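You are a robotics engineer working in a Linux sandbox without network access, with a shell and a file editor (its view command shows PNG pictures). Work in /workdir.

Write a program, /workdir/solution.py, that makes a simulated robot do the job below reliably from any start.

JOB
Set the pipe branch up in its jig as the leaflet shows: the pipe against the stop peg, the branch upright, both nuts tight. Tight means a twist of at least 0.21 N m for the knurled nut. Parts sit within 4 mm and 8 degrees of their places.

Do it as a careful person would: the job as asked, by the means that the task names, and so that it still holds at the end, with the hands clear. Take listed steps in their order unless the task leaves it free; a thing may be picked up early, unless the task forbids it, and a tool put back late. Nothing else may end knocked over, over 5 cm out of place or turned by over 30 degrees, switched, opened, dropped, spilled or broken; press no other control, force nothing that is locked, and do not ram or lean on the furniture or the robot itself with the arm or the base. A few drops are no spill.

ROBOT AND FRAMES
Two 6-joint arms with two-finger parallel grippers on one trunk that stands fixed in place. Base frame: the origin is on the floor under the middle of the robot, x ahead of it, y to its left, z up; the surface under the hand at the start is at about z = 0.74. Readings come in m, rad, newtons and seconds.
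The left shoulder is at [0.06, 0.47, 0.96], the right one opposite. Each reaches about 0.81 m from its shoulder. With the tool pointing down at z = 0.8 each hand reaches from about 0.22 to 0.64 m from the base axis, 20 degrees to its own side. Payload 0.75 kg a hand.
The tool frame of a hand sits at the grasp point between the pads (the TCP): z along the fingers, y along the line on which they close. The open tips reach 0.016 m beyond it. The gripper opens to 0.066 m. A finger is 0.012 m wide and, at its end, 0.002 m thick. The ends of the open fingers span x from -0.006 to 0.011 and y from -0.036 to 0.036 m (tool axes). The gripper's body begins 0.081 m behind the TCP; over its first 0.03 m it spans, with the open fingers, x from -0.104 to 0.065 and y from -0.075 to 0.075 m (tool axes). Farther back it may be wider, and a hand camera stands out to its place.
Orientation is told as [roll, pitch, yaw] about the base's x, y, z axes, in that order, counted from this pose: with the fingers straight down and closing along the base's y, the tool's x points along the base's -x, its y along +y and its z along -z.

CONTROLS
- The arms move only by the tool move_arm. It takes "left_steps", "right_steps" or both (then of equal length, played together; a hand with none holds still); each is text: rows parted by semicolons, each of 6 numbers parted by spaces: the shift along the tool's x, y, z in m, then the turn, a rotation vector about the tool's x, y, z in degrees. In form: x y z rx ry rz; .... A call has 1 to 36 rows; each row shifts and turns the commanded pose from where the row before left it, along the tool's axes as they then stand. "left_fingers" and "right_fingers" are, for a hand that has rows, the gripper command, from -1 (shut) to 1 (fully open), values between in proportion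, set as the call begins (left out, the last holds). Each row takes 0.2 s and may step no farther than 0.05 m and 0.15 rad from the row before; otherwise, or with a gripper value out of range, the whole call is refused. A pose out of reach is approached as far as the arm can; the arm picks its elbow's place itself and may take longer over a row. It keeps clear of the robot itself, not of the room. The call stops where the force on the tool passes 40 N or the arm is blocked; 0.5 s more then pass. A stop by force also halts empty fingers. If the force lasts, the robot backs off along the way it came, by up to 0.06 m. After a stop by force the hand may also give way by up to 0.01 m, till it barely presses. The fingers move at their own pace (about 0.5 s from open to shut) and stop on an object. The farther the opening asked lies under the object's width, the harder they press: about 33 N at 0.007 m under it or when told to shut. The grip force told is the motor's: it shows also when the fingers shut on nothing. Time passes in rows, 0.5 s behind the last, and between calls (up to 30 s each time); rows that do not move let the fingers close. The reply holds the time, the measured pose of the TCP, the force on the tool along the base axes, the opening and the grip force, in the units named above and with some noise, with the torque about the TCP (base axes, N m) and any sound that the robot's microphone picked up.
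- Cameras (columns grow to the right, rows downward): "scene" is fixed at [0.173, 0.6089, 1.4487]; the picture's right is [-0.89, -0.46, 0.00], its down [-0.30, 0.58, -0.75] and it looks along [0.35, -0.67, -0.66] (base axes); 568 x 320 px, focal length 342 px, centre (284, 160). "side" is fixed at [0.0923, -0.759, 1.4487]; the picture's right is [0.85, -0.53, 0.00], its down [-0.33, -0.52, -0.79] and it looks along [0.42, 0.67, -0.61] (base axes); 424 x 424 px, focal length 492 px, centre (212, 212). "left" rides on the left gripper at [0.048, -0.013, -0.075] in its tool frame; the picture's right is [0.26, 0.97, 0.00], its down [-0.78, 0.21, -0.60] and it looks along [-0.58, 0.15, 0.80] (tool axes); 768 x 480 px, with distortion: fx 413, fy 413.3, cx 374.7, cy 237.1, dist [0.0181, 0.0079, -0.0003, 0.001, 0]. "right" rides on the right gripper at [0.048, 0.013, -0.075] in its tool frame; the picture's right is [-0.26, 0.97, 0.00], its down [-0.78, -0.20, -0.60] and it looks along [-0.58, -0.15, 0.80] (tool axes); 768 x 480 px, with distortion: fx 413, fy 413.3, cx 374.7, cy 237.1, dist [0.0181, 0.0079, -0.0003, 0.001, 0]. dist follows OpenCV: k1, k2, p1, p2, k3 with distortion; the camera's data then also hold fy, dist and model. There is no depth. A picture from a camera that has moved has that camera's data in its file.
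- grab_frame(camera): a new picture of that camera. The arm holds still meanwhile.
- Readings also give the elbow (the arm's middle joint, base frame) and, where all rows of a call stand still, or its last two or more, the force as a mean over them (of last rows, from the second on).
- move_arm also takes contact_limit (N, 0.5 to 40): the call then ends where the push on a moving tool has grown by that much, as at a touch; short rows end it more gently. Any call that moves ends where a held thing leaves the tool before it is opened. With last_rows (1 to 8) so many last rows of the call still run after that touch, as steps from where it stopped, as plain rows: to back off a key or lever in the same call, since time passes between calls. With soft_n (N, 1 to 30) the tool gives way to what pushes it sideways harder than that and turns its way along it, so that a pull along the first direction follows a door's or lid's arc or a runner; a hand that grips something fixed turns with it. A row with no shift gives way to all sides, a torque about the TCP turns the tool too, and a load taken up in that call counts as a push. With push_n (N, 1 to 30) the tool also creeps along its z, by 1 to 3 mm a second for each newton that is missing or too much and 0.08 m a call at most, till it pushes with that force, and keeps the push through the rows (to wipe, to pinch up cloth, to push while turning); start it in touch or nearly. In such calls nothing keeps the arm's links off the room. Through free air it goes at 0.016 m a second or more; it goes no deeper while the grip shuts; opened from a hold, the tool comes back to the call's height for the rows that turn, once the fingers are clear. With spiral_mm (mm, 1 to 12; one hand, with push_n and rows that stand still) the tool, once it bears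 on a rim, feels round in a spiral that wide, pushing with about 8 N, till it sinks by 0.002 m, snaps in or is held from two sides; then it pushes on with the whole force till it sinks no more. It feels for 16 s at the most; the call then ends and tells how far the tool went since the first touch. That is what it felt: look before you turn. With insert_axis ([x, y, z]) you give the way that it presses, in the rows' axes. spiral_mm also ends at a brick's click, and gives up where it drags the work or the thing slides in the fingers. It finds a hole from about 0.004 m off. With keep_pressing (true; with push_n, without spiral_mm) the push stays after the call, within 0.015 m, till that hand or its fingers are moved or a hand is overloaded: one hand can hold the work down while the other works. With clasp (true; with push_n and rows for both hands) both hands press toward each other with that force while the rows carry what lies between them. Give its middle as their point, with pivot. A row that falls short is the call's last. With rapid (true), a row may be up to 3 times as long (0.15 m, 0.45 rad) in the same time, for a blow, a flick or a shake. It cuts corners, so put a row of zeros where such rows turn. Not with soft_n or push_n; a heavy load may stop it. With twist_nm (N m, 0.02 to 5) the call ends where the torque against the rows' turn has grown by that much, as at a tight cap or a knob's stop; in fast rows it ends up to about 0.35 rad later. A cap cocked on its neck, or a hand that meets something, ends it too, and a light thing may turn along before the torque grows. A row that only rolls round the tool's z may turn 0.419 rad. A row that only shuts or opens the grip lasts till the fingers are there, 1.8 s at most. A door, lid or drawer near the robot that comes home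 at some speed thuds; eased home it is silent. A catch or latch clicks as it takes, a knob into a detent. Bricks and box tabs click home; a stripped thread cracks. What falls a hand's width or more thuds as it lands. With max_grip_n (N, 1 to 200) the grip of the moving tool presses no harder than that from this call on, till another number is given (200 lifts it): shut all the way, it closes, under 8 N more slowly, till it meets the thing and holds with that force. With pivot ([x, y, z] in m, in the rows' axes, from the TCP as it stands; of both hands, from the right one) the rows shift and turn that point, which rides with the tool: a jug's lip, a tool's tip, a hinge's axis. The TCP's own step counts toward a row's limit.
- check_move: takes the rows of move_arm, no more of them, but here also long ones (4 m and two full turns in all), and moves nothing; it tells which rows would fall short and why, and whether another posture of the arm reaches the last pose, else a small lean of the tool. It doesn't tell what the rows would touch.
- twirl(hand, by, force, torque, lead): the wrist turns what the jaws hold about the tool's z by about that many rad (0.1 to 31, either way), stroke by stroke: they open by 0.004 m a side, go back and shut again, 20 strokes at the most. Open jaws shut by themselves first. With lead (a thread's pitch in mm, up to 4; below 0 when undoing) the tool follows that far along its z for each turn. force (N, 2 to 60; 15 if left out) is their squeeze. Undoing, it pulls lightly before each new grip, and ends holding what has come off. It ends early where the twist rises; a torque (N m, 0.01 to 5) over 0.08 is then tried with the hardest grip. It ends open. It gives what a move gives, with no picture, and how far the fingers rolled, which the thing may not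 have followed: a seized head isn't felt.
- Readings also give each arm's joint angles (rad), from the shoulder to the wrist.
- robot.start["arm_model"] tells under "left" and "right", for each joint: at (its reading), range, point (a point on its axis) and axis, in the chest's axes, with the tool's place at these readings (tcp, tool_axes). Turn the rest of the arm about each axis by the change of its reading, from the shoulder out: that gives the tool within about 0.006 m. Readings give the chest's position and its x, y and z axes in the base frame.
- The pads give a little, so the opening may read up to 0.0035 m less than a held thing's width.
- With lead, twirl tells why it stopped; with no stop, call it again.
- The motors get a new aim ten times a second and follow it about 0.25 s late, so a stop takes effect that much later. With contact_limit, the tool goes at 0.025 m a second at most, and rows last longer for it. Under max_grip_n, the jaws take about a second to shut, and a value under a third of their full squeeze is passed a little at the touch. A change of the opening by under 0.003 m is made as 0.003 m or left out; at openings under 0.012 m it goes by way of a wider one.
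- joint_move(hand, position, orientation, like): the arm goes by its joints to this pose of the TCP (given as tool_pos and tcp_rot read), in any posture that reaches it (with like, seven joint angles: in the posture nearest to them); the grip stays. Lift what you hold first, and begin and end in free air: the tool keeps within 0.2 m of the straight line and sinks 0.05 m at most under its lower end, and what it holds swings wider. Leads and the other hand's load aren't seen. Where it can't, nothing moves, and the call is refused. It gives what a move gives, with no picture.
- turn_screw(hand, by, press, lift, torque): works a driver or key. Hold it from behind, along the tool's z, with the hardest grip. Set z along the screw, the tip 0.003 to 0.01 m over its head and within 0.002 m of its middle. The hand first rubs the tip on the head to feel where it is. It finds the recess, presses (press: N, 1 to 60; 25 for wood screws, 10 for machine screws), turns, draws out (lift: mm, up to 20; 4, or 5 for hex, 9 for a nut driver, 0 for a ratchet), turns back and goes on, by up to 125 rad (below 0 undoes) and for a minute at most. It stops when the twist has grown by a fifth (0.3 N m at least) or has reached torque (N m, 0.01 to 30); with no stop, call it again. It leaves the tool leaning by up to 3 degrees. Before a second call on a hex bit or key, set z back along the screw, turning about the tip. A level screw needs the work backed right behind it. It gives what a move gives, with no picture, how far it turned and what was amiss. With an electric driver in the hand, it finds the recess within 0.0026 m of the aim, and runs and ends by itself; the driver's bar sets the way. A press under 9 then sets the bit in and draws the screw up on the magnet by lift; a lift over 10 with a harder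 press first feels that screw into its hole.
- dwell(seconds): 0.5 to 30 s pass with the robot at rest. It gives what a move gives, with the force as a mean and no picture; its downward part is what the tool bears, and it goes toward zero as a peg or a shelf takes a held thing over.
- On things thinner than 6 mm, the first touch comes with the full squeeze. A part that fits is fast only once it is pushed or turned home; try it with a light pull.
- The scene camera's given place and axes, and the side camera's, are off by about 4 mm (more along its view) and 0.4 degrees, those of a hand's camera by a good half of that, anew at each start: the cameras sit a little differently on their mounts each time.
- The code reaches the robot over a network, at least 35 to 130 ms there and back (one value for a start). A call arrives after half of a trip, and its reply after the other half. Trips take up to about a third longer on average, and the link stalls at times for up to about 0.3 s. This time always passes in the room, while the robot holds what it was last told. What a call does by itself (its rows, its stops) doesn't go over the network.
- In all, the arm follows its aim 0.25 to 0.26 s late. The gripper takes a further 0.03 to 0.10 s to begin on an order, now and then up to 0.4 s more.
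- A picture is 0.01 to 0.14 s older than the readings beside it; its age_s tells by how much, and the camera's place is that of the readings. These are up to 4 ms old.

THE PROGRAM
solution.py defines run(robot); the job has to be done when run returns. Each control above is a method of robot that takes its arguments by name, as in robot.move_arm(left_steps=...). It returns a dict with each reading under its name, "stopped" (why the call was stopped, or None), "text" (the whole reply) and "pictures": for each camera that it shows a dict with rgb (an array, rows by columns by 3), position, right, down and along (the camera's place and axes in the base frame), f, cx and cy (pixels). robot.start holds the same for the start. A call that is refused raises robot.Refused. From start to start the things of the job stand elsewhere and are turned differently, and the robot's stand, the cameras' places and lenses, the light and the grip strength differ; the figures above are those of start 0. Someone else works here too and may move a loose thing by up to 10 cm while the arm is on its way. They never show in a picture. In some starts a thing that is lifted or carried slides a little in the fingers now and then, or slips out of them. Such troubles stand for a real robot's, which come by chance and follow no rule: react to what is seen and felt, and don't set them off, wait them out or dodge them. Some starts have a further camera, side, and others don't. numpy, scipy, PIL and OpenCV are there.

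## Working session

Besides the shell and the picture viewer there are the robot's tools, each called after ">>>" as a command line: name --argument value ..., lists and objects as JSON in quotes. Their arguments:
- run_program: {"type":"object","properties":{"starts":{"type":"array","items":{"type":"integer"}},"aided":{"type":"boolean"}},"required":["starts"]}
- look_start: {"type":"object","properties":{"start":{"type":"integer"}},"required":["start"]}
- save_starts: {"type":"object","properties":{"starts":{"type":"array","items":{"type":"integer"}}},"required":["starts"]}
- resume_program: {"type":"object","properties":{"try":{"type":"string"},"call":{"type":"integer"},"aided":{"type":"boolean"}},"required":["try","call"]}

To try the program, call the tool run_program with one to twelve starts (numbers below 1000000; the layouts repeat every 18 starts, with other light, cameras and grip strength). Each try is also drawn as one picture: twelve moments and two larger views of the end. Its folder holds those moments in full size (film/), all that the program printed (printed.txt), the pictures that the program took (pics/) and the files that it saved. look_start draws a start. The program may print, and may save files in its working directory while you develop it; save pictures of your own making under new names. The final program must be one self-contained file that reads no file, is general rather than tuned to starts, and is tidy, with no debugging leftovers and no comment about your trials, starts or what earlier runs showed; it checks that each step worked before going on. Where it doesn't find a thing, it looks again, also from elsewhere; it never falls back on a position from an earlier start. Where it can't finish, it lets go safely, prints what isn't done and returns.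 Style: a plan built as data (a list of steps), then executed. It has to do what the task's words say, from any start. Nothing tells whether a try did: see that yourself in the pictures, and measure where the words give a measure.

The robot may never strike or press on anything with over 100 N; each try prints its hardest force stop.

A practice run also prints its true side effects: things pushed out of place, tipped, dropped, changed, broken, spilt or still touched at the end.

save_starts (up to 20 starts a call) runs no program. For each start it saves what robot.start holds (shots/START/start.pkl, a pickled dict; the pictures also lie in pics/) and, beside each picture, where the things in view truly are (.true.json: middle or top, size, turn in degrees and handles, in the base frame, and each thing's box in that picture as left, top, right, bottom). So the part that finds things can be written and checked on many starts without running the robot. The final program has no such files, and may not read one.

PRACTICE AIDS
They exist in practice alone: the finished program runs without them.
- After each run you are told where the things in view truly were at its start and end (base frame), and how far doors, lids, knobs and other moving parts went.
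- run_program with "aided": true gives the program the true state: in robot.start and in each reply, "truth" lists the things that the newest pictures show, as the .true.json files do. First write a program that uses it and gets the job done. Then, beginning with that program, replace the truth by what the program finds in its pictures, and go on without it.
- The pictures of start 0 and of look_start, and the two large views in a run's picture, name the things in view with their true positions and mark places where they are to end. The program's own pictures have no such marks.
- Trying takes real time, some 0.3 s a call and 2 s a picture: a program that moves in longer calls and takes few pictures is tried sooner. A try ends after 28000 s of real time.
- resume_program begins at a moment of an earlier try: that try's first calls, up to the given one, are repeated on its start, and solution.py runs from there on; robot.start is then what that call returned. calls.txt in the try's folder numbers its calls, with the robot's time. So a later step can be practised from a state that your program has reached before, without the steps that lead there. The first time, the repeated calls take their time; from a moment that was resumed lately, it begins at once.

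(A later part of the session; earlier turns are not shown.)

```bash
cd /workdir; cat src/00_head* src/10_shapes* src/18_hand* src/20_things*
```

```text
"""Set the pipe branch up in its jig.

Lengths are in metres (drawings in millimetres), angles in radians, poses are
4 x 4 matrices in the base frame unless a name says otherwise.
"""
from contextlib import suppress
from dataclasses import dataclass
from functools import cached_property, partial
from itertools import product, takewhile

import cv2
import numpy as np
from scipy.spatial import ConvexHull
from scipy.spatial.transform import Rotation

MM = 0.001
DEG = np.pi / 180
UP = np.array([0.0, 0.0, 1.0])


# ---------------------------------------------------------------- poses

def pose(rot=None, pos=(0, 0, 0)):
    out = np.eye(4)
    if rot is not None:
        out[:3, :3] = rot
    out[:3, 3] = pos
    return out


def shift(x=0.0, y=0.0, z=0.0):
    return pose(pos=(x, y, z))


def turn(vector):
    return pose(cv2.Rodrigues(np.asarray(vector, float))[0])


def rot_x(angle):
    return turn((angle, 0, 0))


def rot_y(angle):
    return turn((0, angle, 0))


def rot_z(angle):
    return turn((0, 0, angle))


def about(point, angle):
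    """A turn about the upright through a point."""
    return shift(*point) @ rot_z(angle) @ shift(*-point)


def inverse(a):
    return pose(a[:3, :3].T, -a[:3, :3].T @ a[:3, 3])


def carry(a, points):
    return np.asarray(points, float) @ a[:3, :3].T + a[:3, 3]


def nudge(step):
    """The pose of a small step: three shifts, then a rotation vector."""
    return shift(*step[:3]) @ turn(step[3:])


def step_of(a):
    return np.r_[a[:3, 3], Rotation.from_matrix(a[:3, :3]).as_rotvec()]


def adjoint(a):
    """Takes a small step in the frame a to the same motion in a's parent frame."""
    out = np.zeros((6, 6))
    out[:3, :3] = out[3:, 3:] = a[:3, :3]
    out[:3, 3:] = np.cross(a[:3, 3], a[:3, :3].T).T
    return out


def some(points, count):
    """At most so many of the points, always the same ones."""
    return np.random.default_rng(0).permutation(points)[:count]


def unit(v):
    return v / np.maximum(np.linalg.norm(v, axis=-1, keepdims=True), 1e-12)


def wrap(angle, period=2 * np.pi):
    return (angle + period / 2) % period - period / 2


def lean(a):
    """How far the z axis of a pose leans from the vertical."""
    return np.arccos(np.clip(a[2, 2], -1, 1))


def heading(a):
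    return np.arctan2(a[1, 0] - a[0, 1], a[0, 0] + a[1, 1])


# ---------------------------------------------------------------- solids

def polygon_distance(corners, points):
    """Signed distance of plane points from a polygon, below zero inside."""
    a, side = corners, np.roll(corners, -1, 0) - corners
    dx, dy = points[:, :1] - a[:, 0], points[:, 1:] - a[:, 1]
    t = np.clip((dx * side[:, 0] + dy * side[:, 1]) / (side ** 2).sum(1), 0, 1)
    gap = np.hypot(dx - t * side[:, 0], dy - t * side[:, 1]).min(1)
    crossed = ((dy >= 0) != (dy >= side[:, 1])) & ((dx * side[:, 1] < dy * side[:, 0]) == (side[:, 1] > 0))
    return np.where(crossed.sum(1) % 2 == 1, -gap, gap)


def line_points(a, b):
    count = int(np.linalg.norm(b - a) / MM + 0.63) + 1
    return a + np.outer((np.arange(count) + 0.5) / count, b - a), np.tile(unit(b - a), (count, 1))


def loop_points(place, radius):
    """Points and tangents of the closed curve place(angle)."""
    count = int(2 * np.pi * radius / (0.7 * MM)) + 6
    angle = np.arange(count) * 2 * np.pi / count
    return place(angle), unit(place(angle + 0.01) - place(angle - 0.01))


def ring_points(radius, z):
    return loop_points(lambda a: np.c_[radius * np.cos(a), radius * np.sin(a), z + 0 * a], radius)


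class Lathe:
    """A profile of (radius, height) corners, listed anticlockwise, turned about z."""

    def __init__(self, profile, at=np.eye(4), rings=None):
        self.profile, self.at = np.array(profile, float) * MM, at
        self.rings = range(len(profile)) if rings is None else rings
        radius, z = self.profile[:, 0].max(), self.profile[:, 1]
        self.box = np.array([[-radius, -radius, z.min()], [radius, radius, z.max()]])
        self.section = self.profile.copy()
        self.section[self.profile[:, 0] == 0, 0] = -radius

    def distance(self, p):
        return polygon_distance(self.section, np.c_[np.hypot(p[:, 0], p[:, 1]), p[:, 2]])

    def creases(self):
        return [ring_points(*self.profile[k]) for k in self.rings if self.profile[k, 0] > 0]

    def outlines(self, eye):
        out = []
        for (r0, z0), (r1, z1) in zip(self.profile, np.roll(self.profile, -1, 0)):
            if z1 - z0 < 1.9 * MM or r0 == 0:
                continue
            cosine = (r0 + (r1 - r0) * (eye[2] - z0) / (z1 - z0)) / max(np.hypot(eye[0], eye[1]), 1e-9)
            if abs(cosine) < 0.95:
                for angle in np.arctan2(eye[1], eye[0]) + np.arccos(cosine) * np.array([-1, 1]):
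                    way = np.array([np.cos(angle), np.sin(angle), 0])
                    out.append(line_points(r0 * way + z0 * UP, r1 * way + z1 * UP))
        return out


class Prism:
    """A polygon in x and z, drawn out along y to both sides."""

    def __init__(self, corners, thickness, at=np.eye(4)):
        self.corners, self.half, self.at = np.array(corners, float) * MM, thickness * MM / 2, at
        self.box = np.insert([self.corners.min(0), self.corners.max(0)], 1, [-self.half, self.half], axis=1)

    def distance(self, p):
        flat, deep = polygon_distance(self.corners, p[:, ::2]), np.abs(p[:, 1]) - self.half
        return np.minimum(np.maximum(flat, deep), 0) + np.hypot(np.maximum(flat, 0), np.maximum(deep, 0))

    def creases(self):
        near, far = (np.insert(self.corners, 1, y, axis=1) for y in (-self.half, self.half))
        pairs = ((near, np.roll(near, -1, 0)), (far, np.roll(far, -1, 0)), (near, far))
        return [line_points(a, b) for starts, ends in pairs for a, b in zip(starts, ends)]

    def outlines(self, eye):
        return []


class Hull:
    """The convex hull of some corners; only the listed pairs of them count as edges."""

    def __init__(self, corners, edges=(), at=np.eye(4)):
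        self.corners, self.edges, self.at = np.array(corners, float) * MM, edges, at
        self.faces = np.unique(ConvexHull(self.corners).equations.round(7), axis=0)
        self.box = np.array([self.corners.min(0), self.corners.max(0)])

    def distance(self, p):
        return (p @ self.faces[:, :3].T + self.faces[:, 3]).max(1)

    def creases(self):
        return [line_points(self.corners[a], self.corners[b]) for a, b in self.edges]

    def outlines(self, eye):
        return []


def at_mm(x=0.0, y=0.0, z=0.0):
    return shift(x * MM, y * MM, z * MM)


def rod(radius, low, high, at=np.eye(4), rings=None):
    return Lathe([(0, low), (radius, low), (radius, high), (0, high)], at, rings)


def brick(x0, x1, y0, y1, z0, z1):
    return Prism([(x0, z0), (x1, z0), (x1, z1), (x0, z1)], y1 - y0, at_mm(y=(y0 + y1) / 2))


class Shape:
    """Solids less their bores, with the edges by which a camera knows them, true to within the roughness."""

    def __init__(self, solids, bores=(), curves=(), roughness=0.15, outlined=True):
        self.solids, self.bores, self.roughness, self.outlined = solids, bores, roughness * MM, outlined
        self.creases = list(curves) + [(carry(s.at, p), t @ s.at[:3, :3].T)
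                                       for s in (*solids, *bores) for p, t in s.creases()]
        corners = np.vstack([carry(s.at, list(product(*s.box.T))) for s in solids])
        self.box = np.array([corners.min(0), corners.max(0)])
        self.corners = np.array(list(product(*self.box.T)))
        self.middle = self.box.mean(0)
        self.radius = np.linalg.norm(self.box[1] - self.middle)

    def bored(self, p):
        """How deep points lie in a bore."""
        depth = np.full(len(p), -np.inf)
        for bore in self.bores:
            local = carry(inverse(bore.at), p)
            near = ((local > bore.box[0] - MM) & (local < bore.box[1] + MM)).all(1)
            if near.any():
                inside = bore.box[1, 0] - np.hypot(local[near, 0], local[near, 1])
                depth[near] = np.maximum(depth[near], inside)
        return depth

    def distance(self, p):
        whole = np.min([s.distance(carry(inverse(s.at), p)) for s in self.solids], axis=0)
        return np.maximum(whole, self.bored(p))

    def lattice(self, step, margin=0.0):
        """Points on a grid through the shape's box, and their distances from the shape."""
        low, high = self.box[0] - margin, self.box[1] + margin
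        axes = [np.linspace(a, b, int((b - a) / step) + 2) for a, b in zip(low, high)]
        points = np.stack(np.meshgrid(*axes), -1).reshape(-1, 3)
        return points, np.concatenate([self.distance(p) for p in np.array_split(points, len(points) // 20000 + 1)])

    @cached_property
    def skin(self):
        points, distance = self.lattice(2 * MM)
        return points[(distance < 0.3 * MM) & (distance > -2 * MM)]

    @cached_property
    def halo(self):
        points, distance = self.lattice(4 * MM, 12 * MM)
        return points[(distance > 7 * MM) & (distance < 12 * MM)]

    def edges(self, eye):
        """Points, tangents and the number of the edge that each belongs to."""
        edges = self.creases + [(carry(s.at, p), t @ s.at[:3, :3].T) for s in self.solids if self.outlined
                                for p, t in s.outlines(carry(inverse(s.at), eye))]
        number = np.concatenate([np.full(len(p), k) for k, (p, _) in enumerate(edges)])
        return np.vstack([p for p, _ in edges]), np.vstack([t for _, t in edges]), number

    def hides(self, points, eye):
        """Which points the shape hides from the eye."""
        hidden = np.zeros(len(points), bool)
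        share = np.r_[0.01, 0.03, np.linspace(0.06, 0.97, 12)]
        for solid in self.solids:
            back = inverse(solid.at)
            start = carry(back, points)
            way = carry(back, eye) - start + 1e-12
            low, high = (solid.box[0] - start) / way, (solid.box[1] - start) / way
            enter = np.maximum(np.minimum(low, high).max(1), 0)
            leave = np.minimum(np.maximum(low, high).min(1), 1)
            rays = np.flatnonzero((leave > enter + 0.002) & ~hidden)
            if len(rays):
                t = enter[rays, None] + (leave - enter)[rays, None] * share
                probe = (start[rays, None] + t[..., None] * way[rays, None]).reshape(-1, 3)
                inside = solid.distance(probe) < -0.12 * MM
                if self.bores and inside.any():
                    inside[inside] = self.bored(carry(solid.at, probe[inside])) < -0.12 * MM
                hidden[rays] = inside.reshape(t.shape).any(1)
        return hidden


# ---------------------------------------------------------------- the hand

WIDEST = 66 * MM
PINCH = at_mm(3.0, 0, 9.5)      # the middle of what the pads grip, in the tool frame
TIP = at_mm(4.2, 0, 15.8)       # the end of the shut fingers


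def finger_tips(opening):
    """The ends of both fingers, with the edges that the hand's camera sees sharply."""
    corners = [(9.2, 0, 15.8), (-0.8, 0, 15.8), (9.2, 1.7, 15.8), (-0.8, 1.7, 15.8),
               (17, 4.4, -25), (17, 20.7, -25), (-15.2, 4, -25), (-15.2, 20.7, -25)]
    return Shape([Hull([(x, side * (y + opening / MM / 2 - 0.1), z) for x, y, z in corners],
                       [(0, 1), (0, 4), (2, 5), (1, 6)]) for side in (1, -1)])


def finger_hulls(opening):
    """Convex solids that together enclose both fingers."""
    wedge = [(x, y, 15.8) for x in (9.2, -0.8) for y in (0, 1.7)] + list(product((19.9, -20.5), (5.7, 27.7), [-40]))
    knuckle = [(18.3 + 10.3 * np.cos(a), y, -49.6 + 10.3 * np.sin(a))
               for a in np.arange(12) * np.pi / 6 for y in (5.8, 26)]
    root = list(product((-26, 21), (6, 26), (-40, -80)))
    return [Hull([(x, side * (y + opening / MM / 2), z) for x, y, z in corners])
            for side in (1, -1) for corners in (wedge, knuckle, root)]


def box_points(xs, ys, zs, step):
    points, distance = Shape([brick(*xs, *ys, *zs)]).lattice(step * MM)
    return points[distance > -0.1 * MM]


def finger_points(opening):
    """Points on the ends of both fingers."""
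    points = []
    for back in (0, 4, 8, 14, 20, 28, 36, 46, 56, 66, 78):
        share = min(back / 56, 1)
        for x, y, side in product(np.linspace(-4 - 17 * share, 9.5 + 17 * share, 3 + back // 14),
                                  (5 * share, 2 + 26 * share), (1, -1)):
            points.append((x, side * (y + opening / MM / 2), 16 - back))
    return np.array(points) * MM


# The gripper's rail, camera, bracket and wrist.
HAND_POINTS = np.vstack([box_points((-31, 28), (-75, 75), (-105, -77), 19),
                         box_points((28, 66), (-36, 36), (-105, -70), 18),
                         box_points((-104, -50), (-22, 22), (-135, -88), 23),
                         box_points((-35, 35), (-35, 35), (-200, -130), 35)])


# ---------------------------------------------------------------- the jig and its parts
# The world frame lies on the table under the middle of the clamped pipe, with the pipe along y.

PLATE_TOP = 16
DOWEL_X, DOWEL_Y = 36.15, 98
STUD_X, STUD_Y, STUD_TOP = 36.15, 60, PLATE_TOP + 91.1
HEEL_X, HEEL_TOP = 68.1, PLATE_TOP + 62.4
PEG_Y = -128.55
PIPE_RADIUS = 21.2
PIPE_AXIS = PLATE_TOP + 41.9


def jig_shape():
    def on_plate(x, y):
        return at_mm(x, y, PLATE_TOP)

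    solids = [brick(-58, 85.8, -154.9, 154.9, 0, PLATE_TOP)]
    dowel = [(0, 0), (3.8, 0), (3.8, 11.7), (2.65, 15.1), (0, 15.1)]
    stud = [(0, 0), (3.8, 0), (3.8, 89.5), (3.1, 91.1), (0, 91.1)]
    heel = [(0, 0), (7.85, 0), (7.85, 62.3), (3, 62.3), (3, 73.7), (1.5, 76), (0, 76)]
    for end in (-1, 1):
        solids += [Lathe(stud, on_plate(STUD_X, end * STUD_Y), rings=[1, 3]),
                   Lathe(heel, on_plate(HEEL_X, end * STUD_Y), rings=[1, 2, 5])]
        for side in (-1, 1):
            solids += [Lathe(dowel, on_plate(side * DOWEL_X, end * DOWEL_Y), rings=[1, 3]),
                       rod(5.2, 0, 1.3, on_plate(13.9 + side * 59.9, end * 142.9), rings=[2])]
    return Shape(solids, [rod(5.9, 0, PLATE_TOP, at_mm(y=PEG_Y), rings=[2])])


def vee_shape():
    half = [(46.1, 0), (46.1, 9.7), (26.15, 9.7), (26.15, 34), (22.1, 34)]
    outline = half + [(0, 11.9)] + [(-x, z) for x, z in half[::-1]]
    return Shape([Prism(outline, 24)], [rod(4.3, 0, 9.7, at_mm(x)) for x in (-DOWEL_X, DOWEL_X)])


def strap_shape():
    return Shape([brick(-45.2, 45.2, -10.9, 10.9, 0, 9.7)],
                 [rod(4.55, 0, 9.7, at_mm(2.5)), rod(3.5, 0, 9.7, at_mm(34.4))])


def cut_curve(radius, pipe_radius, pipe_axis):
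    """Where an upright cylinder meets the top of a pipe that lies along x at that height."""
    r, big = radius * MM, pipe_radius * MM
    return loop_points(lambda a: np.c_[r * np.cos(a), r * np.sin(a),
                                       pipe_axis * MM + np.sqrt(big ** 2 - (r * np.sin(a)) ** 2)], r)


ALONG_X = rot_y(np.pi / 2)
PIPE_HOLE = Shape([rod(PIPE_RADIUS, -120, 120, ALONG_X, rings=[])], curves=[cut_curve(10, PIPE_RADIUS, 0)],
                  outlined=False)


def pipe_shape():
    mouths = [ring_points(19 * MM, end * 120 * MM) for end in (-1, 1)]
    curves = [(carry(ALONG_X, p), carry(ALONG_X, t)) for p, t in mouths] + PIPE_HOLE.creases
    return Shape([rod(PIPE_RADIUS, -120, 120, ALONG_X)], curves=curves)


def saddle_shape():
    profile = [(7.9, 0), (16.9, 0), (16.9, 29.3), (16.2, 30), (11.55, 30), (10.85, 29.3), (10.85, 16.3), (7.9, 16.3)]
    mouth = rod(21.6, -20, 20, at_mm(z=-13.75) @ ALONG_X, rings=[])
    return Shape([Lathe(profile, rings=[2, 5, 7])], [mouth], [cut_curve(16.9, 21.8, -13.75)])


def flange_shape():
    profile = [(10.9, 0), (16, 0), (16, 8), (28.85, 8), (28.85, 18), (7.8, 18), (7.8, 12), (10.9, 12)]
    return Shape([Lathe(profile)], [rod(2.8, 8, 18, rot_z(a * DEG) @ at_mm(22.25)) for a in (45, 135, 225, 315)])


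def peg_shape():
    profile = [(0, 0), (4.2, 0), (5.8, 1.6), (5.8, 14.2), (7.96, 14.2), (7.96, 61), (7.06, 61.9), (0, 61.9)]
    return Shape([Lathe(profile, rings=[1, 2, 4, 6])])


def branch_shape():
    profile = [(7.9, 0), (9.3, 0), (10.5, 1.3), (10.5, 58.7), (9.3, 60), (7.9, 60)]
    return Shape([Lathe(profile, rings=[0, 2, 3, 4, 5])])


def nut_shape():
    profile = [(4.22, 0), (7.7, 0), (7.7, 6.25), (15.05, 6.25), (15.05, 15.3), (14.05, 16.15), (4.22, 16.15)]
    return Shape([Lathe(profile, rings=[0, 1, 2, 3, 5, 6])], roughness=0.3)


JIG = jig_shape()


def turns(count):
    return np.array([rot_z(2 * np.pi * k / count) for k in range(count)])


class Kind:
    """A kind of part, with its mass in kg.

    twins: the turns that leave it as it was; lookalikes: those that change only its details.
    rests: the ways in which it can lie, the usual one first.
    pinches: (frame whose y is the closing line, width in mm, cost), one for each set of twins.
    """

    def __init__(self, name, shape, tint, mass, twins, rests, pinches, lookalikes=turns(1)):
        self.name, self.shape, self.tint, self.mass = name, shape, tint, mass
        self.twins, self.lookalikes, self.round = twins, lookalikes, len(twins) > 12
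        self.rests = [shift(z=-carry(r, shape.skin)[:, 2].min()) @ r for r in rests]
        ways = [rot_y(angle) @ inverse(PINCH) for angle in np.arange(0, 360, 7.5) * DEG]
        grips = [(frame @ way, width * MM, cost) for frame, width, cost in pinches for way in ways
                 if shape.distance(carry(frame @ way, HAND_POINTS)).min() > 12 * MM
                 and shape.distance(carry(frame @ way, finger_points((width + 3) * MM))).min() > 0]
        self.grips, self.widths, self.costs = (np.array(column) for column in zip(*grips))

    def misfit(self, a, b):
        """The distance and the angle between two poses, twins counting as the same."""
        distance = np.linalg.norm(carry(a, self.shape.middle) - carry(b, self.shape.middle))
        between = inverse(a) @ b @ self.twins
        cosine = between[:, 2, 2] if self.round else (np.trace(between, axis1=1, axis2=2) - 2) / 2
        return distance, np.arccos(np.clip(cosine.max(), -1, 1))


def across(places, width, headings=(0,), spin=rot_z):
    """Pinches at these places, each (x, z, cost), closing at these headings in degrees."""
    return [(at_mm(x, 0, z) @ spin(angle * DEG), width, cost) for x, z, cost in places for angle in headings]


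def endwise(x, z, width):
    """Pinches from head to foot, a last resort for a part that has fallen over."""
    return across([(x, z, 8)], width, (90, -90), rot_x)


UPRIGHT, ON_SIDE, ON_HEAD = np.eye(4), rot_x(np.pi / 2), rot_x(np.pi)
ROLLS = np.array([rot_x(angle * DEG) for angle in range(0, 360, 20)])

VEE = Kind("vee block", vee_shape(), "orange", 0.31, turns(2), [UPRIGHT, ON_SIDE, ON_HEAD],
           across([(0, 24, 0)], 52, [90]) + across([(17, 15, 0.3), (-17, 15, 0.3), (0, 10, 0.6)], 24)
           + endwise(24, 17, 34))
PEG = Kind("stop peg", peg_shape(), "red", 0.085, turns(24), [UPRIGHT, ON_SIDE, ON_HEAD],
           across([(0, 42, 0), (0, 52, 0.3), (0, 57, 1.5), (3, 42, 3), (-3, 42, 3)], 16) + endwise(0, 31, 62))
PIPE = Kind("pipe", pipe_shape(), "grey", 0.52, turns(2), [UPRIGHT],
            across([(0, 0, 0), (12, 0, 1), (-12, 0, 1)], 42, range(0, 180, 10), rot_x), ROLLS)
SADDLE = Kind("saddle", saddle_shape(), "dark", 0.1, turns(2), [UPRIGHT, ON_SIDE, ON_HEAD],
              across([(0, 18.5, 0), (0, 22.5, 0.5)], 34, range(0, 180, 15)), turns(12)[:6])
STRAP = Kind("strap", strap_shape(), "dark", 0.14, turns(1), [UPRIGHT],
             across([(x, z, ((x - 2.5) / 16) ** 2 + (z - 8) / 3) for x in (-22, -8, 8, 22) for z in (8, 9.5, 11)],
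                    22, (0, 180)), turns(2))
NUT = Kind("nut", nut_shape(), "brass", 0.06, turns(24), [UPRIGHT, ON_HEAD, ON_SIDE],
           across([(0, 11, 0.3), (0, 13, 0), (0, 4.8, 3)], 30))
BRANCH = Kind("branch pipe", branch_shape(), "dark", 0.07, turns(24), [UPRIGHT, ON_SIDE],
              across([(0, 40, 0), (0, 50, 0.3), (0, 55, 1.5), (2, 40, 3), (-2, 40, 3)], 21) + endwise(0, 30, 60))
FLANGE = Kind("flange", flange_shape(), "light", 0.2, turns(4), [UPRIGHT, ON_HEAD, ON_SIDE],
              across([(0, 13, 0), (0, 15, 0.4), (0, 6.8, 3)], 58, range(0, 90, 15)), turns(24)[:6])
```

```bash
cd /workdir; cat src/25_belief* src/30_vision* src/45_view*
```

```text
# ---------------------------------------------------------------- what is believed

def doubt(millimetres, degrees, frame=np.eye(4)):
    """The covariance of a small step, told by its spreads in a frame."""
    sizes = np.r_[np.broadcast_to(millimetres, 3) * MM, np.broadcast_to(degrees, 3) * DEG]
    return adjoint(frame) @ np.diag(sizes ** 2) @ adjoint(frame).T


@dataclass(eq=False)
class Guess:
    """A pose, or six joint offsets, with its place in the belief."""
    value: np.ndarray
    index: slice


class Belief:
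    """A Kalman filter over the small errors of all guesses.

    A measured step depends on them through links: pairs of a guess and a 6 x 6 matrix.
    """

    def __init__(self):
        self.guesses = []
        self.cov = np.zeros((0, 0))

    def add(self, value, spread):
        guess = Guess(value, slice(len(self.cov), len(self.cov) + 6))
        self.guesses.append(guess)
        self.cov = np.pad(self.cov, (0, 6))
        self.fade(guess, 0, spread)
        return guess

    def fade(self, guess, kept, spread):
        """Keeps only a share of what is known of a guess's error, and adds new doubt."""
        self.cov[guess.index] *= kept
        self.cov[:, guess.index] *= kept
        self.cov[guess.index, guess.index] += spread

    def reset(self, guess, value, spread):
        guess.value = value
        self.fade(guess, 0, spread)

    def slope(self, links):
        out = np.zeros((6, len(self.cov)))
        for guess, matrix in links:
            out[:, guess.index] += matrix
        return out

    def spread(self, links):
        slope = self.slope(links)
        return slope @ self.cov @ slope.T

    def learn(self, links, info, pull):
        slope = self.slope(links)
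        shared = self.cov @ slope.T
        gain = shared @ np.linalg.inv(np.eye(6) + info @ slope @ shared)
        change = gain @ pull
        self.cov = self.cov - gain @ info @ shared.T
        self.cov = (self.cov + self.cov.T) / 2
        for guess in self.guesses:
            step = change[guess.index]
            guess.value = guess.value + step if guess.value.ndim == 1 else guess.value @ nudge(step)

# ---------------------------------------------------------------- pictures

class Picture:
    """One camera picture, with its lens."""

    def __init__(self, data):
        self.rgb = data["rgb"]
        self.size = np.array(self.rgb.shape[1::-1])
        self.focal = np.array([data["f"], data.get("fy", data["f"])])
        self.centre = np.array([data["cx"], data["cy"]])
        self.dist = np.array(data.get("dist", np.zeros(5)), float)
        axes = Rotation.from_matrix(np.array([data["right"], data["down"], data["along"]]).T)
        self.told = pose(axes.as_matrix(), data["position"])
        tone = cv2.GaussianBlur(100 * np.sqrt((self.rgb.astype(np.float32) + 12) / 255), (0, 0), 0.8)
        self.slopes = [cv2.Sobel(tone, cv2.CV_32F, *d, scale=1 / 8) for d in ((1, 0), (0, 1))]
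        self.grain = float(np.median(np.linalg.norm(self.slopes[0][::4, ::4], axis=2))) + 0.05
        self.fingers = []
        self.open_view = np.ones(self.rgb.shape[:2], np.uint8)

    @cached_property
    def colours(self):
        """Log red and log blue against green, and log brightness."""
        log = np.log(cv2.GaussianBlur(self.rgb.astype(np.float32), (0, 0), 1.0) + 8)
        return np.dstack([log[..., 0] - log[..., 1], log[..., 2] - log[..., 1], log.mean(2)]).astype(np.float16)

    def cover(self, hulls, seen_at):
        """Notes the hand's own fingers, convex solids whose frame lies at seen_at before the camera."""
        for hull in hulls:
            self.fingers.append(hull.faces @ inverse(seen_at))
            p = carry(seen_at, hull.corners)
            pixels = p[:, :2] / np.maximum(p[:, 2:], 3 * MM) * self.focal + self.centre
            cv2.fillConvexPoly(self.open_view, cv2.convexHull(np.rint(pixels).astype(np.int32)), 0)
        self.open_view = cv2.erode(self.open_view, np.ones((7, 7), np.uint8))

    def sees(self, p):
        """Which points in the camera's frame are in the picture and not behind a finger."""
        seen = self.shows(self.project(p))
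        for faces in self.fingers:
            rate = p @ faces[:, :3].T + 1e-12
            reach = (0.6 * MM - faces[:, 3]) / rate
            enter = np.where(rate < 0, reach, 0).max(1)
            leave = np.where(rate > 0, reach, 1).min(1)
            seen &= enter > np.minimum(leave, 1)
        return seen

    def project(self, p):
        """Pixels of points in the camera's frame; far outside where they can't be seen."""
        depth = np.maximum(p[..., 2], 1e-4)
        x, y = p[..., 0] / depth, p[..., 1] / depth
        k1, k2, p1, p2, k3 = self.dist
        r2 = np.minimum(x * x + y * y, 3)
        gain = 1 + r2 * (k1 + r2 * (k2 + r2 * k3))
        u = x * gain + 2 * p1 * x * y + p2 * (r2 + 2 * x * x)
        v = y * gain + 2 * p2 * x * y + p1 * (r2 + 2 * y * y)
        return np.where(p[..., 2:] > 0.01, np.stack([u, v], -1) * self.focal + self.centre, -1e4)

    def shows(self, pixels, border=3):
        return ((pixels > border) & (pixels < self.size - 1 - border)).all(-1)

    def edge_strength(self, pixels, normals, offsets):
        """How clearly the picture has an edge across each normal, at these offsets along it."""
        across = along = 0
        tangents = normals[:, ::-1] * [1, -1]
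        for aside in (-1.3, 0, 1.3):
            at = (pixels + aside * tangents)[:, None] + offsets[:, None] * normals[:, None]
            gx, gy = (cv2.remap(s, at.astype(np.float32), None, cv2.INTER_LINEAR) for s in self.slopes)
            across = across + gx * normals[:, None, :1] + gy * normals[:, None, 1:]
            along = along + gx * tangents[:, None, :1] + gy * tangents[:, None, 1:]
        across, along = (np.linalg.norm(g, axis=2) / (3 * self.grain) for g in (across, along))
        return across, across ** 2 / (across ** 2 + 5 * along ** 2 + 1e-6)


@dataclass
class Trace:
    """The visible edge points of a shape in a picture."""
    points: np.ndarray
    pixels: np.ndarray
    normals: np.ndarray
    edge: np.ndarray
    slope: np.ndarray       # pixels along the normal for a small step of the shape in its own frame


def trace(picture, shape, seen_at, screens=(), spacing=4.0):
    """seen_at is the shape's pose in the camera's frame; screens are (shape, pose) that may hide it."""
    eye = inverse(seen_at)[:3, 3]
    points, tangents, edge = shape.edges(eye)
    pixels = picture.project(carry(seen_at, points))
    way = (picture.project(carry(seen_at, points + tangents * 1e-4)) - pixels) * 10
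    length = np.linalg.norm(way, axis=1)
    keep = picture.shows(pixels) & (length > 0.2)
    count = np.floor(np.cumsum(np.where(keep, length, 0)) / spacing)
    keep = np.flatnonzero(keep & (np.diff(count, prepend=-1) > 0))
    keep = keep[picture.sees(carry(seen_at, points[keep])) & (shape.bored(points[keep]) < 0.1 * MM)]
    keep = keep[~shape.hides(points[keep], eye)]
    nearer = points + 3 * MM * unit(eye - points)       # where two things touch, neither hides the other's edge
    for screen, at in screens:
        keep = keep[~screen.hides(carry(inverse(at) @ seen_at, nearer[keep]), inverse(at)[:3, 3])]
    points, pixels, normals = points[keep], pixels[keep], unit(way[keep])[:, ::-1] * [1, -1]
    moved = picture.project(carry(seen_at, points[:, None] + 1e-5 * np.eye(3))) - pixels[:, None]
    pull = (moved * normals[:, None]).sum(2) / 1e-5
    return Trace(points, pixels, normals, edge[keep], np.c_[pull, np.cross(points, pull)])


def edge_peaks(picture, traced, reach):
    """The likeliest edges along each normal: their offsets and how much each counts."""
    offsets = np.arange(-reach - 1, reach + 1.1, 0.5)
    strength, aligned = picture.edge_strength(traced.pixels, traced.normals, offsets)
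    before, here, after = strength[:, :-4], strength[:, 2:-2], strength[:, 4:]
    peak = (here >= strength[:, 1:-3]) & (here > strength[:, 3:-1]) & (here > before) & (here > after)
    offset = offsets[2:-2] + 0.5 * (before - after) / np.minimum(before + after - 2 * here, -1e-6)
    clear = np.maximum(here - 1, 0)
    weight = peak * aligned[:, 2:-2] * clear / (clear + 3)
    best = np.argsort(-weight, axis=1)[:, :min(6, 2 + reach // 3)]
    return np.take_along_axis(np.where(peak, offset, 0), best, 1), np.take_along_axis(weight, best, 1)


@dataclass
class Fit:
    """Where a shape lies in the camera's frame, and how well the picture tells it."""
    at: np.ndarray
    step: np.ndarray        # the step from the guess, in the shape's frame
    info: np.ndarray        # information from the picture about that step, ...
    pull: np.ndarray        # ... and info times the step that the picture alone would take
    support: float          # mean weight of the edges found under the shape's edge points
    count: int
    score: float

    @property
    def good(self):
        return self.count >= 20 and self.support > 0.3

    @property
    def plain(self):
        return self.count >= 50 and self.support > 0.4


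CLUTTER = 0.12      # the weight of the edges that chance puts near a point
PAR = 0.8           # what a point has to score to speak for a fit


def converge(slope, offset, weight, share, starts, widths):
    """Draws trial steps (in standard deviations) onto the edges through ever narrower windows."""
    steps = starts
    for width in widths:
        miss = offset - (steps @ slope.T)[..., None]
        near = weight * np.exp(-0.5 * (miss / width) ** 2)
        total = near.sum(2)
        aim = (near * offset).sum(2) / (total + 1e-9)
        trust = share * total / (total + CLUTTER) / width ** 2
        info = (slope.T * trust[:, None]) @ slope + np.eye(slope.shape[1])
        steps = np.linalg.solve(info, ((trust * aim) @ slope)[..., None])[..., 0]
    score = (share * (np.log1p(total / CLUTTER) - PAR)).sum(1) - 0.5 * (steps ** 2).sum(1)
    best = score.argmax()
    return steps[best], trust[best], aim[best], total[best], score[best]


def trial_steps(slope, offset, weight, share, start, reach):
    """The most promising of many steps along the directions that move the outline most."""
    _, sizes, ways = np.linalg.svd(slope / np.sqrt(len(slope)), full_matrices=False)
    ways = ways[:4][sizes[:4] > 0.8]
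    if not len(ways):
        return start[None]
    draws = np.random.default_rng(0).normal(size=(min(40 * 5 ** len(ways), 3000), len(ways)))
    steps = start + 1.2 * draws @ ways
    few = np.arange(0, len(slope), 1 + len(slope) // 250)
    width = np.clip(sizes[0] / 5, 1.2, 3)
    grid = np.arange(-reach - 8, reach + 9)
    near = weight[few, None] * np.exp(-0.5 * ((grid[:, None] - offset[few, None]) / width) ** 2)
    table = (share[few, None] * len(slope) / len(few)) * np.log1p(near.max(2) / (2 * CLUTTER))
    column = np.clip(np.rint(steps @ slope[few].T) - grid[0], 0, len(grid) - 1).astype(int)
    score = table[np.arange(len(few)), column].sum(1) - 0.5 * (steps ** 2).sum(1)
    return np.vstack([start, steps[np.argsort(-score)[:11]]])


def fit(picture, shape, guess, spread, screens=(), start=np.zeros(6), rounds=3):
    """Fits a shape to the picture's edges.

    guess is its pose in the camera's frame and spread the covariance
    of the step that may be needed from there; the search begins at the step start.
    """
    values, vectors = np.linalg.eigh(spread)
    root = (vectors * np.sqrt(np.maximum(values, 0)))[:, values > 1e-14]
    step = np.linalg.pinv(root) @ start
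    for number in range(rounds):
        at = guess @ nudge(root @ step)
        traces = trace(picture, shape, at, screens)
        if len(traces.edge) < 8:
            return Fit(guess, np.zeros(6), np.zeros((6, 6)), np.zeros(6), 0.0, 0, 0.0)
        slope = traces.slope @ root
        blur = np.percentile(np.linalg.norm(slope, axis=1), 80)
        fine = np.hypot(0.65, shape.roughness * np.median(np.linalg.norm(traces.slope[:, :3], axis=1)))
        reach = int(np.clip(3 * blur, 1, (42, 5, 1)[min(number, 2)]) + 4 * fine + 0.5)
        offset, weight = edge_peaks(picture, traces, reach)
        share = 1 / (1 + 0.08 * np.bincount(traces.edge)[traces.edge])
        starts, widths = step[None], [1.4 * fine, 1.15 * fine, fine, fine]
        offset = offset + (slope @ step)[:, None]
        if number == 0:
            starts = trial_steps(slope, offset, weight, share, step, reach)
        if number < 2:
            widths = [w for w in (3.0, 2.4, 1.9, 1.5, 1.2) if widths[0] < w < min(blur + 0.5, reach / 4)] + widths
        step, trust, aim, found, score = converge(slope, offset, weight, share, starts, widths)
    weighted = traces.slope.T * trust
    return Fit(guess @ nudge(root @ step), root @ step, weighted @ traces.slope, weighted @ aim,
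               float(np.minimum(found, 1).mean()), len(found), float(score))


# ---------------------------------------------------------------- looking

FIT_TRUST = 0.4     # neighbouring edge points share their errors
# How far a held part may have slid in the fingers, in mm and degrees: hardly, a little, a long way.
SLIDES = [([0.5, 0.1, 0.5], [0.3, 1, 0.3]), ([3, 0.3, 3], [2, 6, 2]), ([8, 0.4, 8], [3, 16, 3])]
SWINGS = np.array([0, 9, -9, 18, -18, 28, -28, 40, -40]) * DEG       # and how far it may have swung between them


class View:
    """A picture from a hand's camera, with the posture in which it was taken."""

    def __init__(self, arm, data):
        self.arm, self.opening = arm, arm.opening
        self.picture = Picture(data)
        self.joints = arm.backward(self.picture.told @ inverse(arm.told_mount))
        self.picture.cover(finger_hulls(arm.opening), inverse(arm.mount.value))
        self.resume()

    def resume(self):
        """Makes this the view that the belief about the arm speaks of."""
        self.arm.arrive(self.joints)
        self.camera = self.arm.hand @ self.arm.mount.value
        return self

    def links(self, place):
        """How the errors of the arm make a thing at this place in the world seem to move."""
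        arm, back = self.arm, inverse(place)
        joints = self.joints + arm.offsets.value
        tool = arm.base.value @ arm.forward(joints)
        return [(arm.base, -adjoint(back @ arm.base.value)),
                (arm.offsets, -adjoint(back @ tool) @ arm.jacobian(joints)),
                (arm.slack, -adjoint(back @ tool @ arm.slack.value)),
                (arm.mount, -adjoint(back @ self.camera))]

    def match(self, shape, seen_at, spread, screens=(), tries=1):
        """Fits a shape within a spread, from other starts too while the fit is poor."""
        back = inverse(self.camera)
        screens = [(other, back @ at) for other, at in screens]
        rng = np.random.default_rng(tries)
        best = fit(self.picture, shape, seen_at, spread, screens)
        for _ in range(tries - 1):
            if best.support > 0.5:
                break
            start = rng.multivariate_normal(np.zeros(6), spread, check_valid="ignore")
            best = max(best, fit(self.picture, shape, seen_at, spread, screens, start), key=lambda f: f.score)
        return best

    def learn(self, links, found, plainly=False):
        if found.plain if plainly else found.good:
            self.arm.belief.learn(links, FIT_TRUST * found.info, FIT_TRUST * found.pull)
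            self.camera = self.arm.hand @ self.arm.mount.value
        return found

    def check_mount(self):
        """Learns from the fingers' edges how the camera sits on the hand."""
        mount = self.arm.mount
        links = [(mount, -adjoint(mount.value))]
        hulls, self.picture.fingers = self.picture.fingers, []
        found = self.match(finger_tips(self.opening), inverse(mount.value), self.arm.belief.spread(links))
        self.picture.fingers = hulls
        return self.learn(links, found)

    def check_jig(self, screens=(), tries=1):
        """Learns from the jig where the camera is."""
        links = self.links(np.eye(4))
        return self.learn(links, self.match(JIG, inverse(self.camera), self.arm.belief.spread(links), screens, tries))

    def discover_jig(self, start):
        """Moves the guesses by a first, long step to the jig, without growing surer of them."""
        belief = self.arm.belief
        unsure, links = belief.cov, self.links(np.eye(4))
        found = self.learn(links, fit(self.picture, JIG, inverse(self.camera), belief.spread(links), start=start))
        belief.cov = unsure
        return found

    def follow_swing(self, part, screens):
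        """Guesses afresh how a part sits in this hand if another way fits the picture clearly better."""
        mount, belief = self.arm.mount.value, self.arm.belief
        pinch = inverse(part.guess.value) @ PINCH
        spread, slide = belief.spread([(part.guess, np.eye(6))]) + doubt(0.3, 0.3), doubt(*SLIDES[1], pinch)
        stayed = self.match(part.kind.shape, inverse(mount) @ part.guess.value, spread, screens)
        swung = max((self.match(part.kind.shape, inverse(mount) @ PINCH @ rot_y(angle) @ inverse(pinch),
                                spread + slide, screens) for angle in SWINGS), key=lambda found: found.score)
        if swung.plain and swung.score > stayed.score + 10:
            belief.reset(part.guess, mount @ swung.at, slide)

    def check_part(self, part, screens=(), tries=1):
        """Learns where a part is, on the table or in this hand; beside a load, only from a plain fit."""
        if part is self.arm.load:
            self.follow_swing(part, screens)
            seen_at = inverse(self.arm.mount.value) @ part.guess.value
            links = [(part.guess, np.eye(6)), (self.arm.mount, -adjoint(inverse(seen_at)))]
        else:
            seen_at = inverse(self.camera) @ part.at
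            links = [(part.guess, np.eye(6)), *self.links(part.at)]
        found = self.match(part.kind.shape, seen_at, self.arm.belief.spread(links), screens, tries)
        return self.learn(links, found, plainly=self.arm.load is not None)

    def try_pose(self, shape, at, spread, screens=()):
        """Fits a shape near a pose and learns nothing."""
        return self.match(shape, inverse(self.camera) @ at, spread + self.arm.belief.spread(self.links(at)), screens)
```

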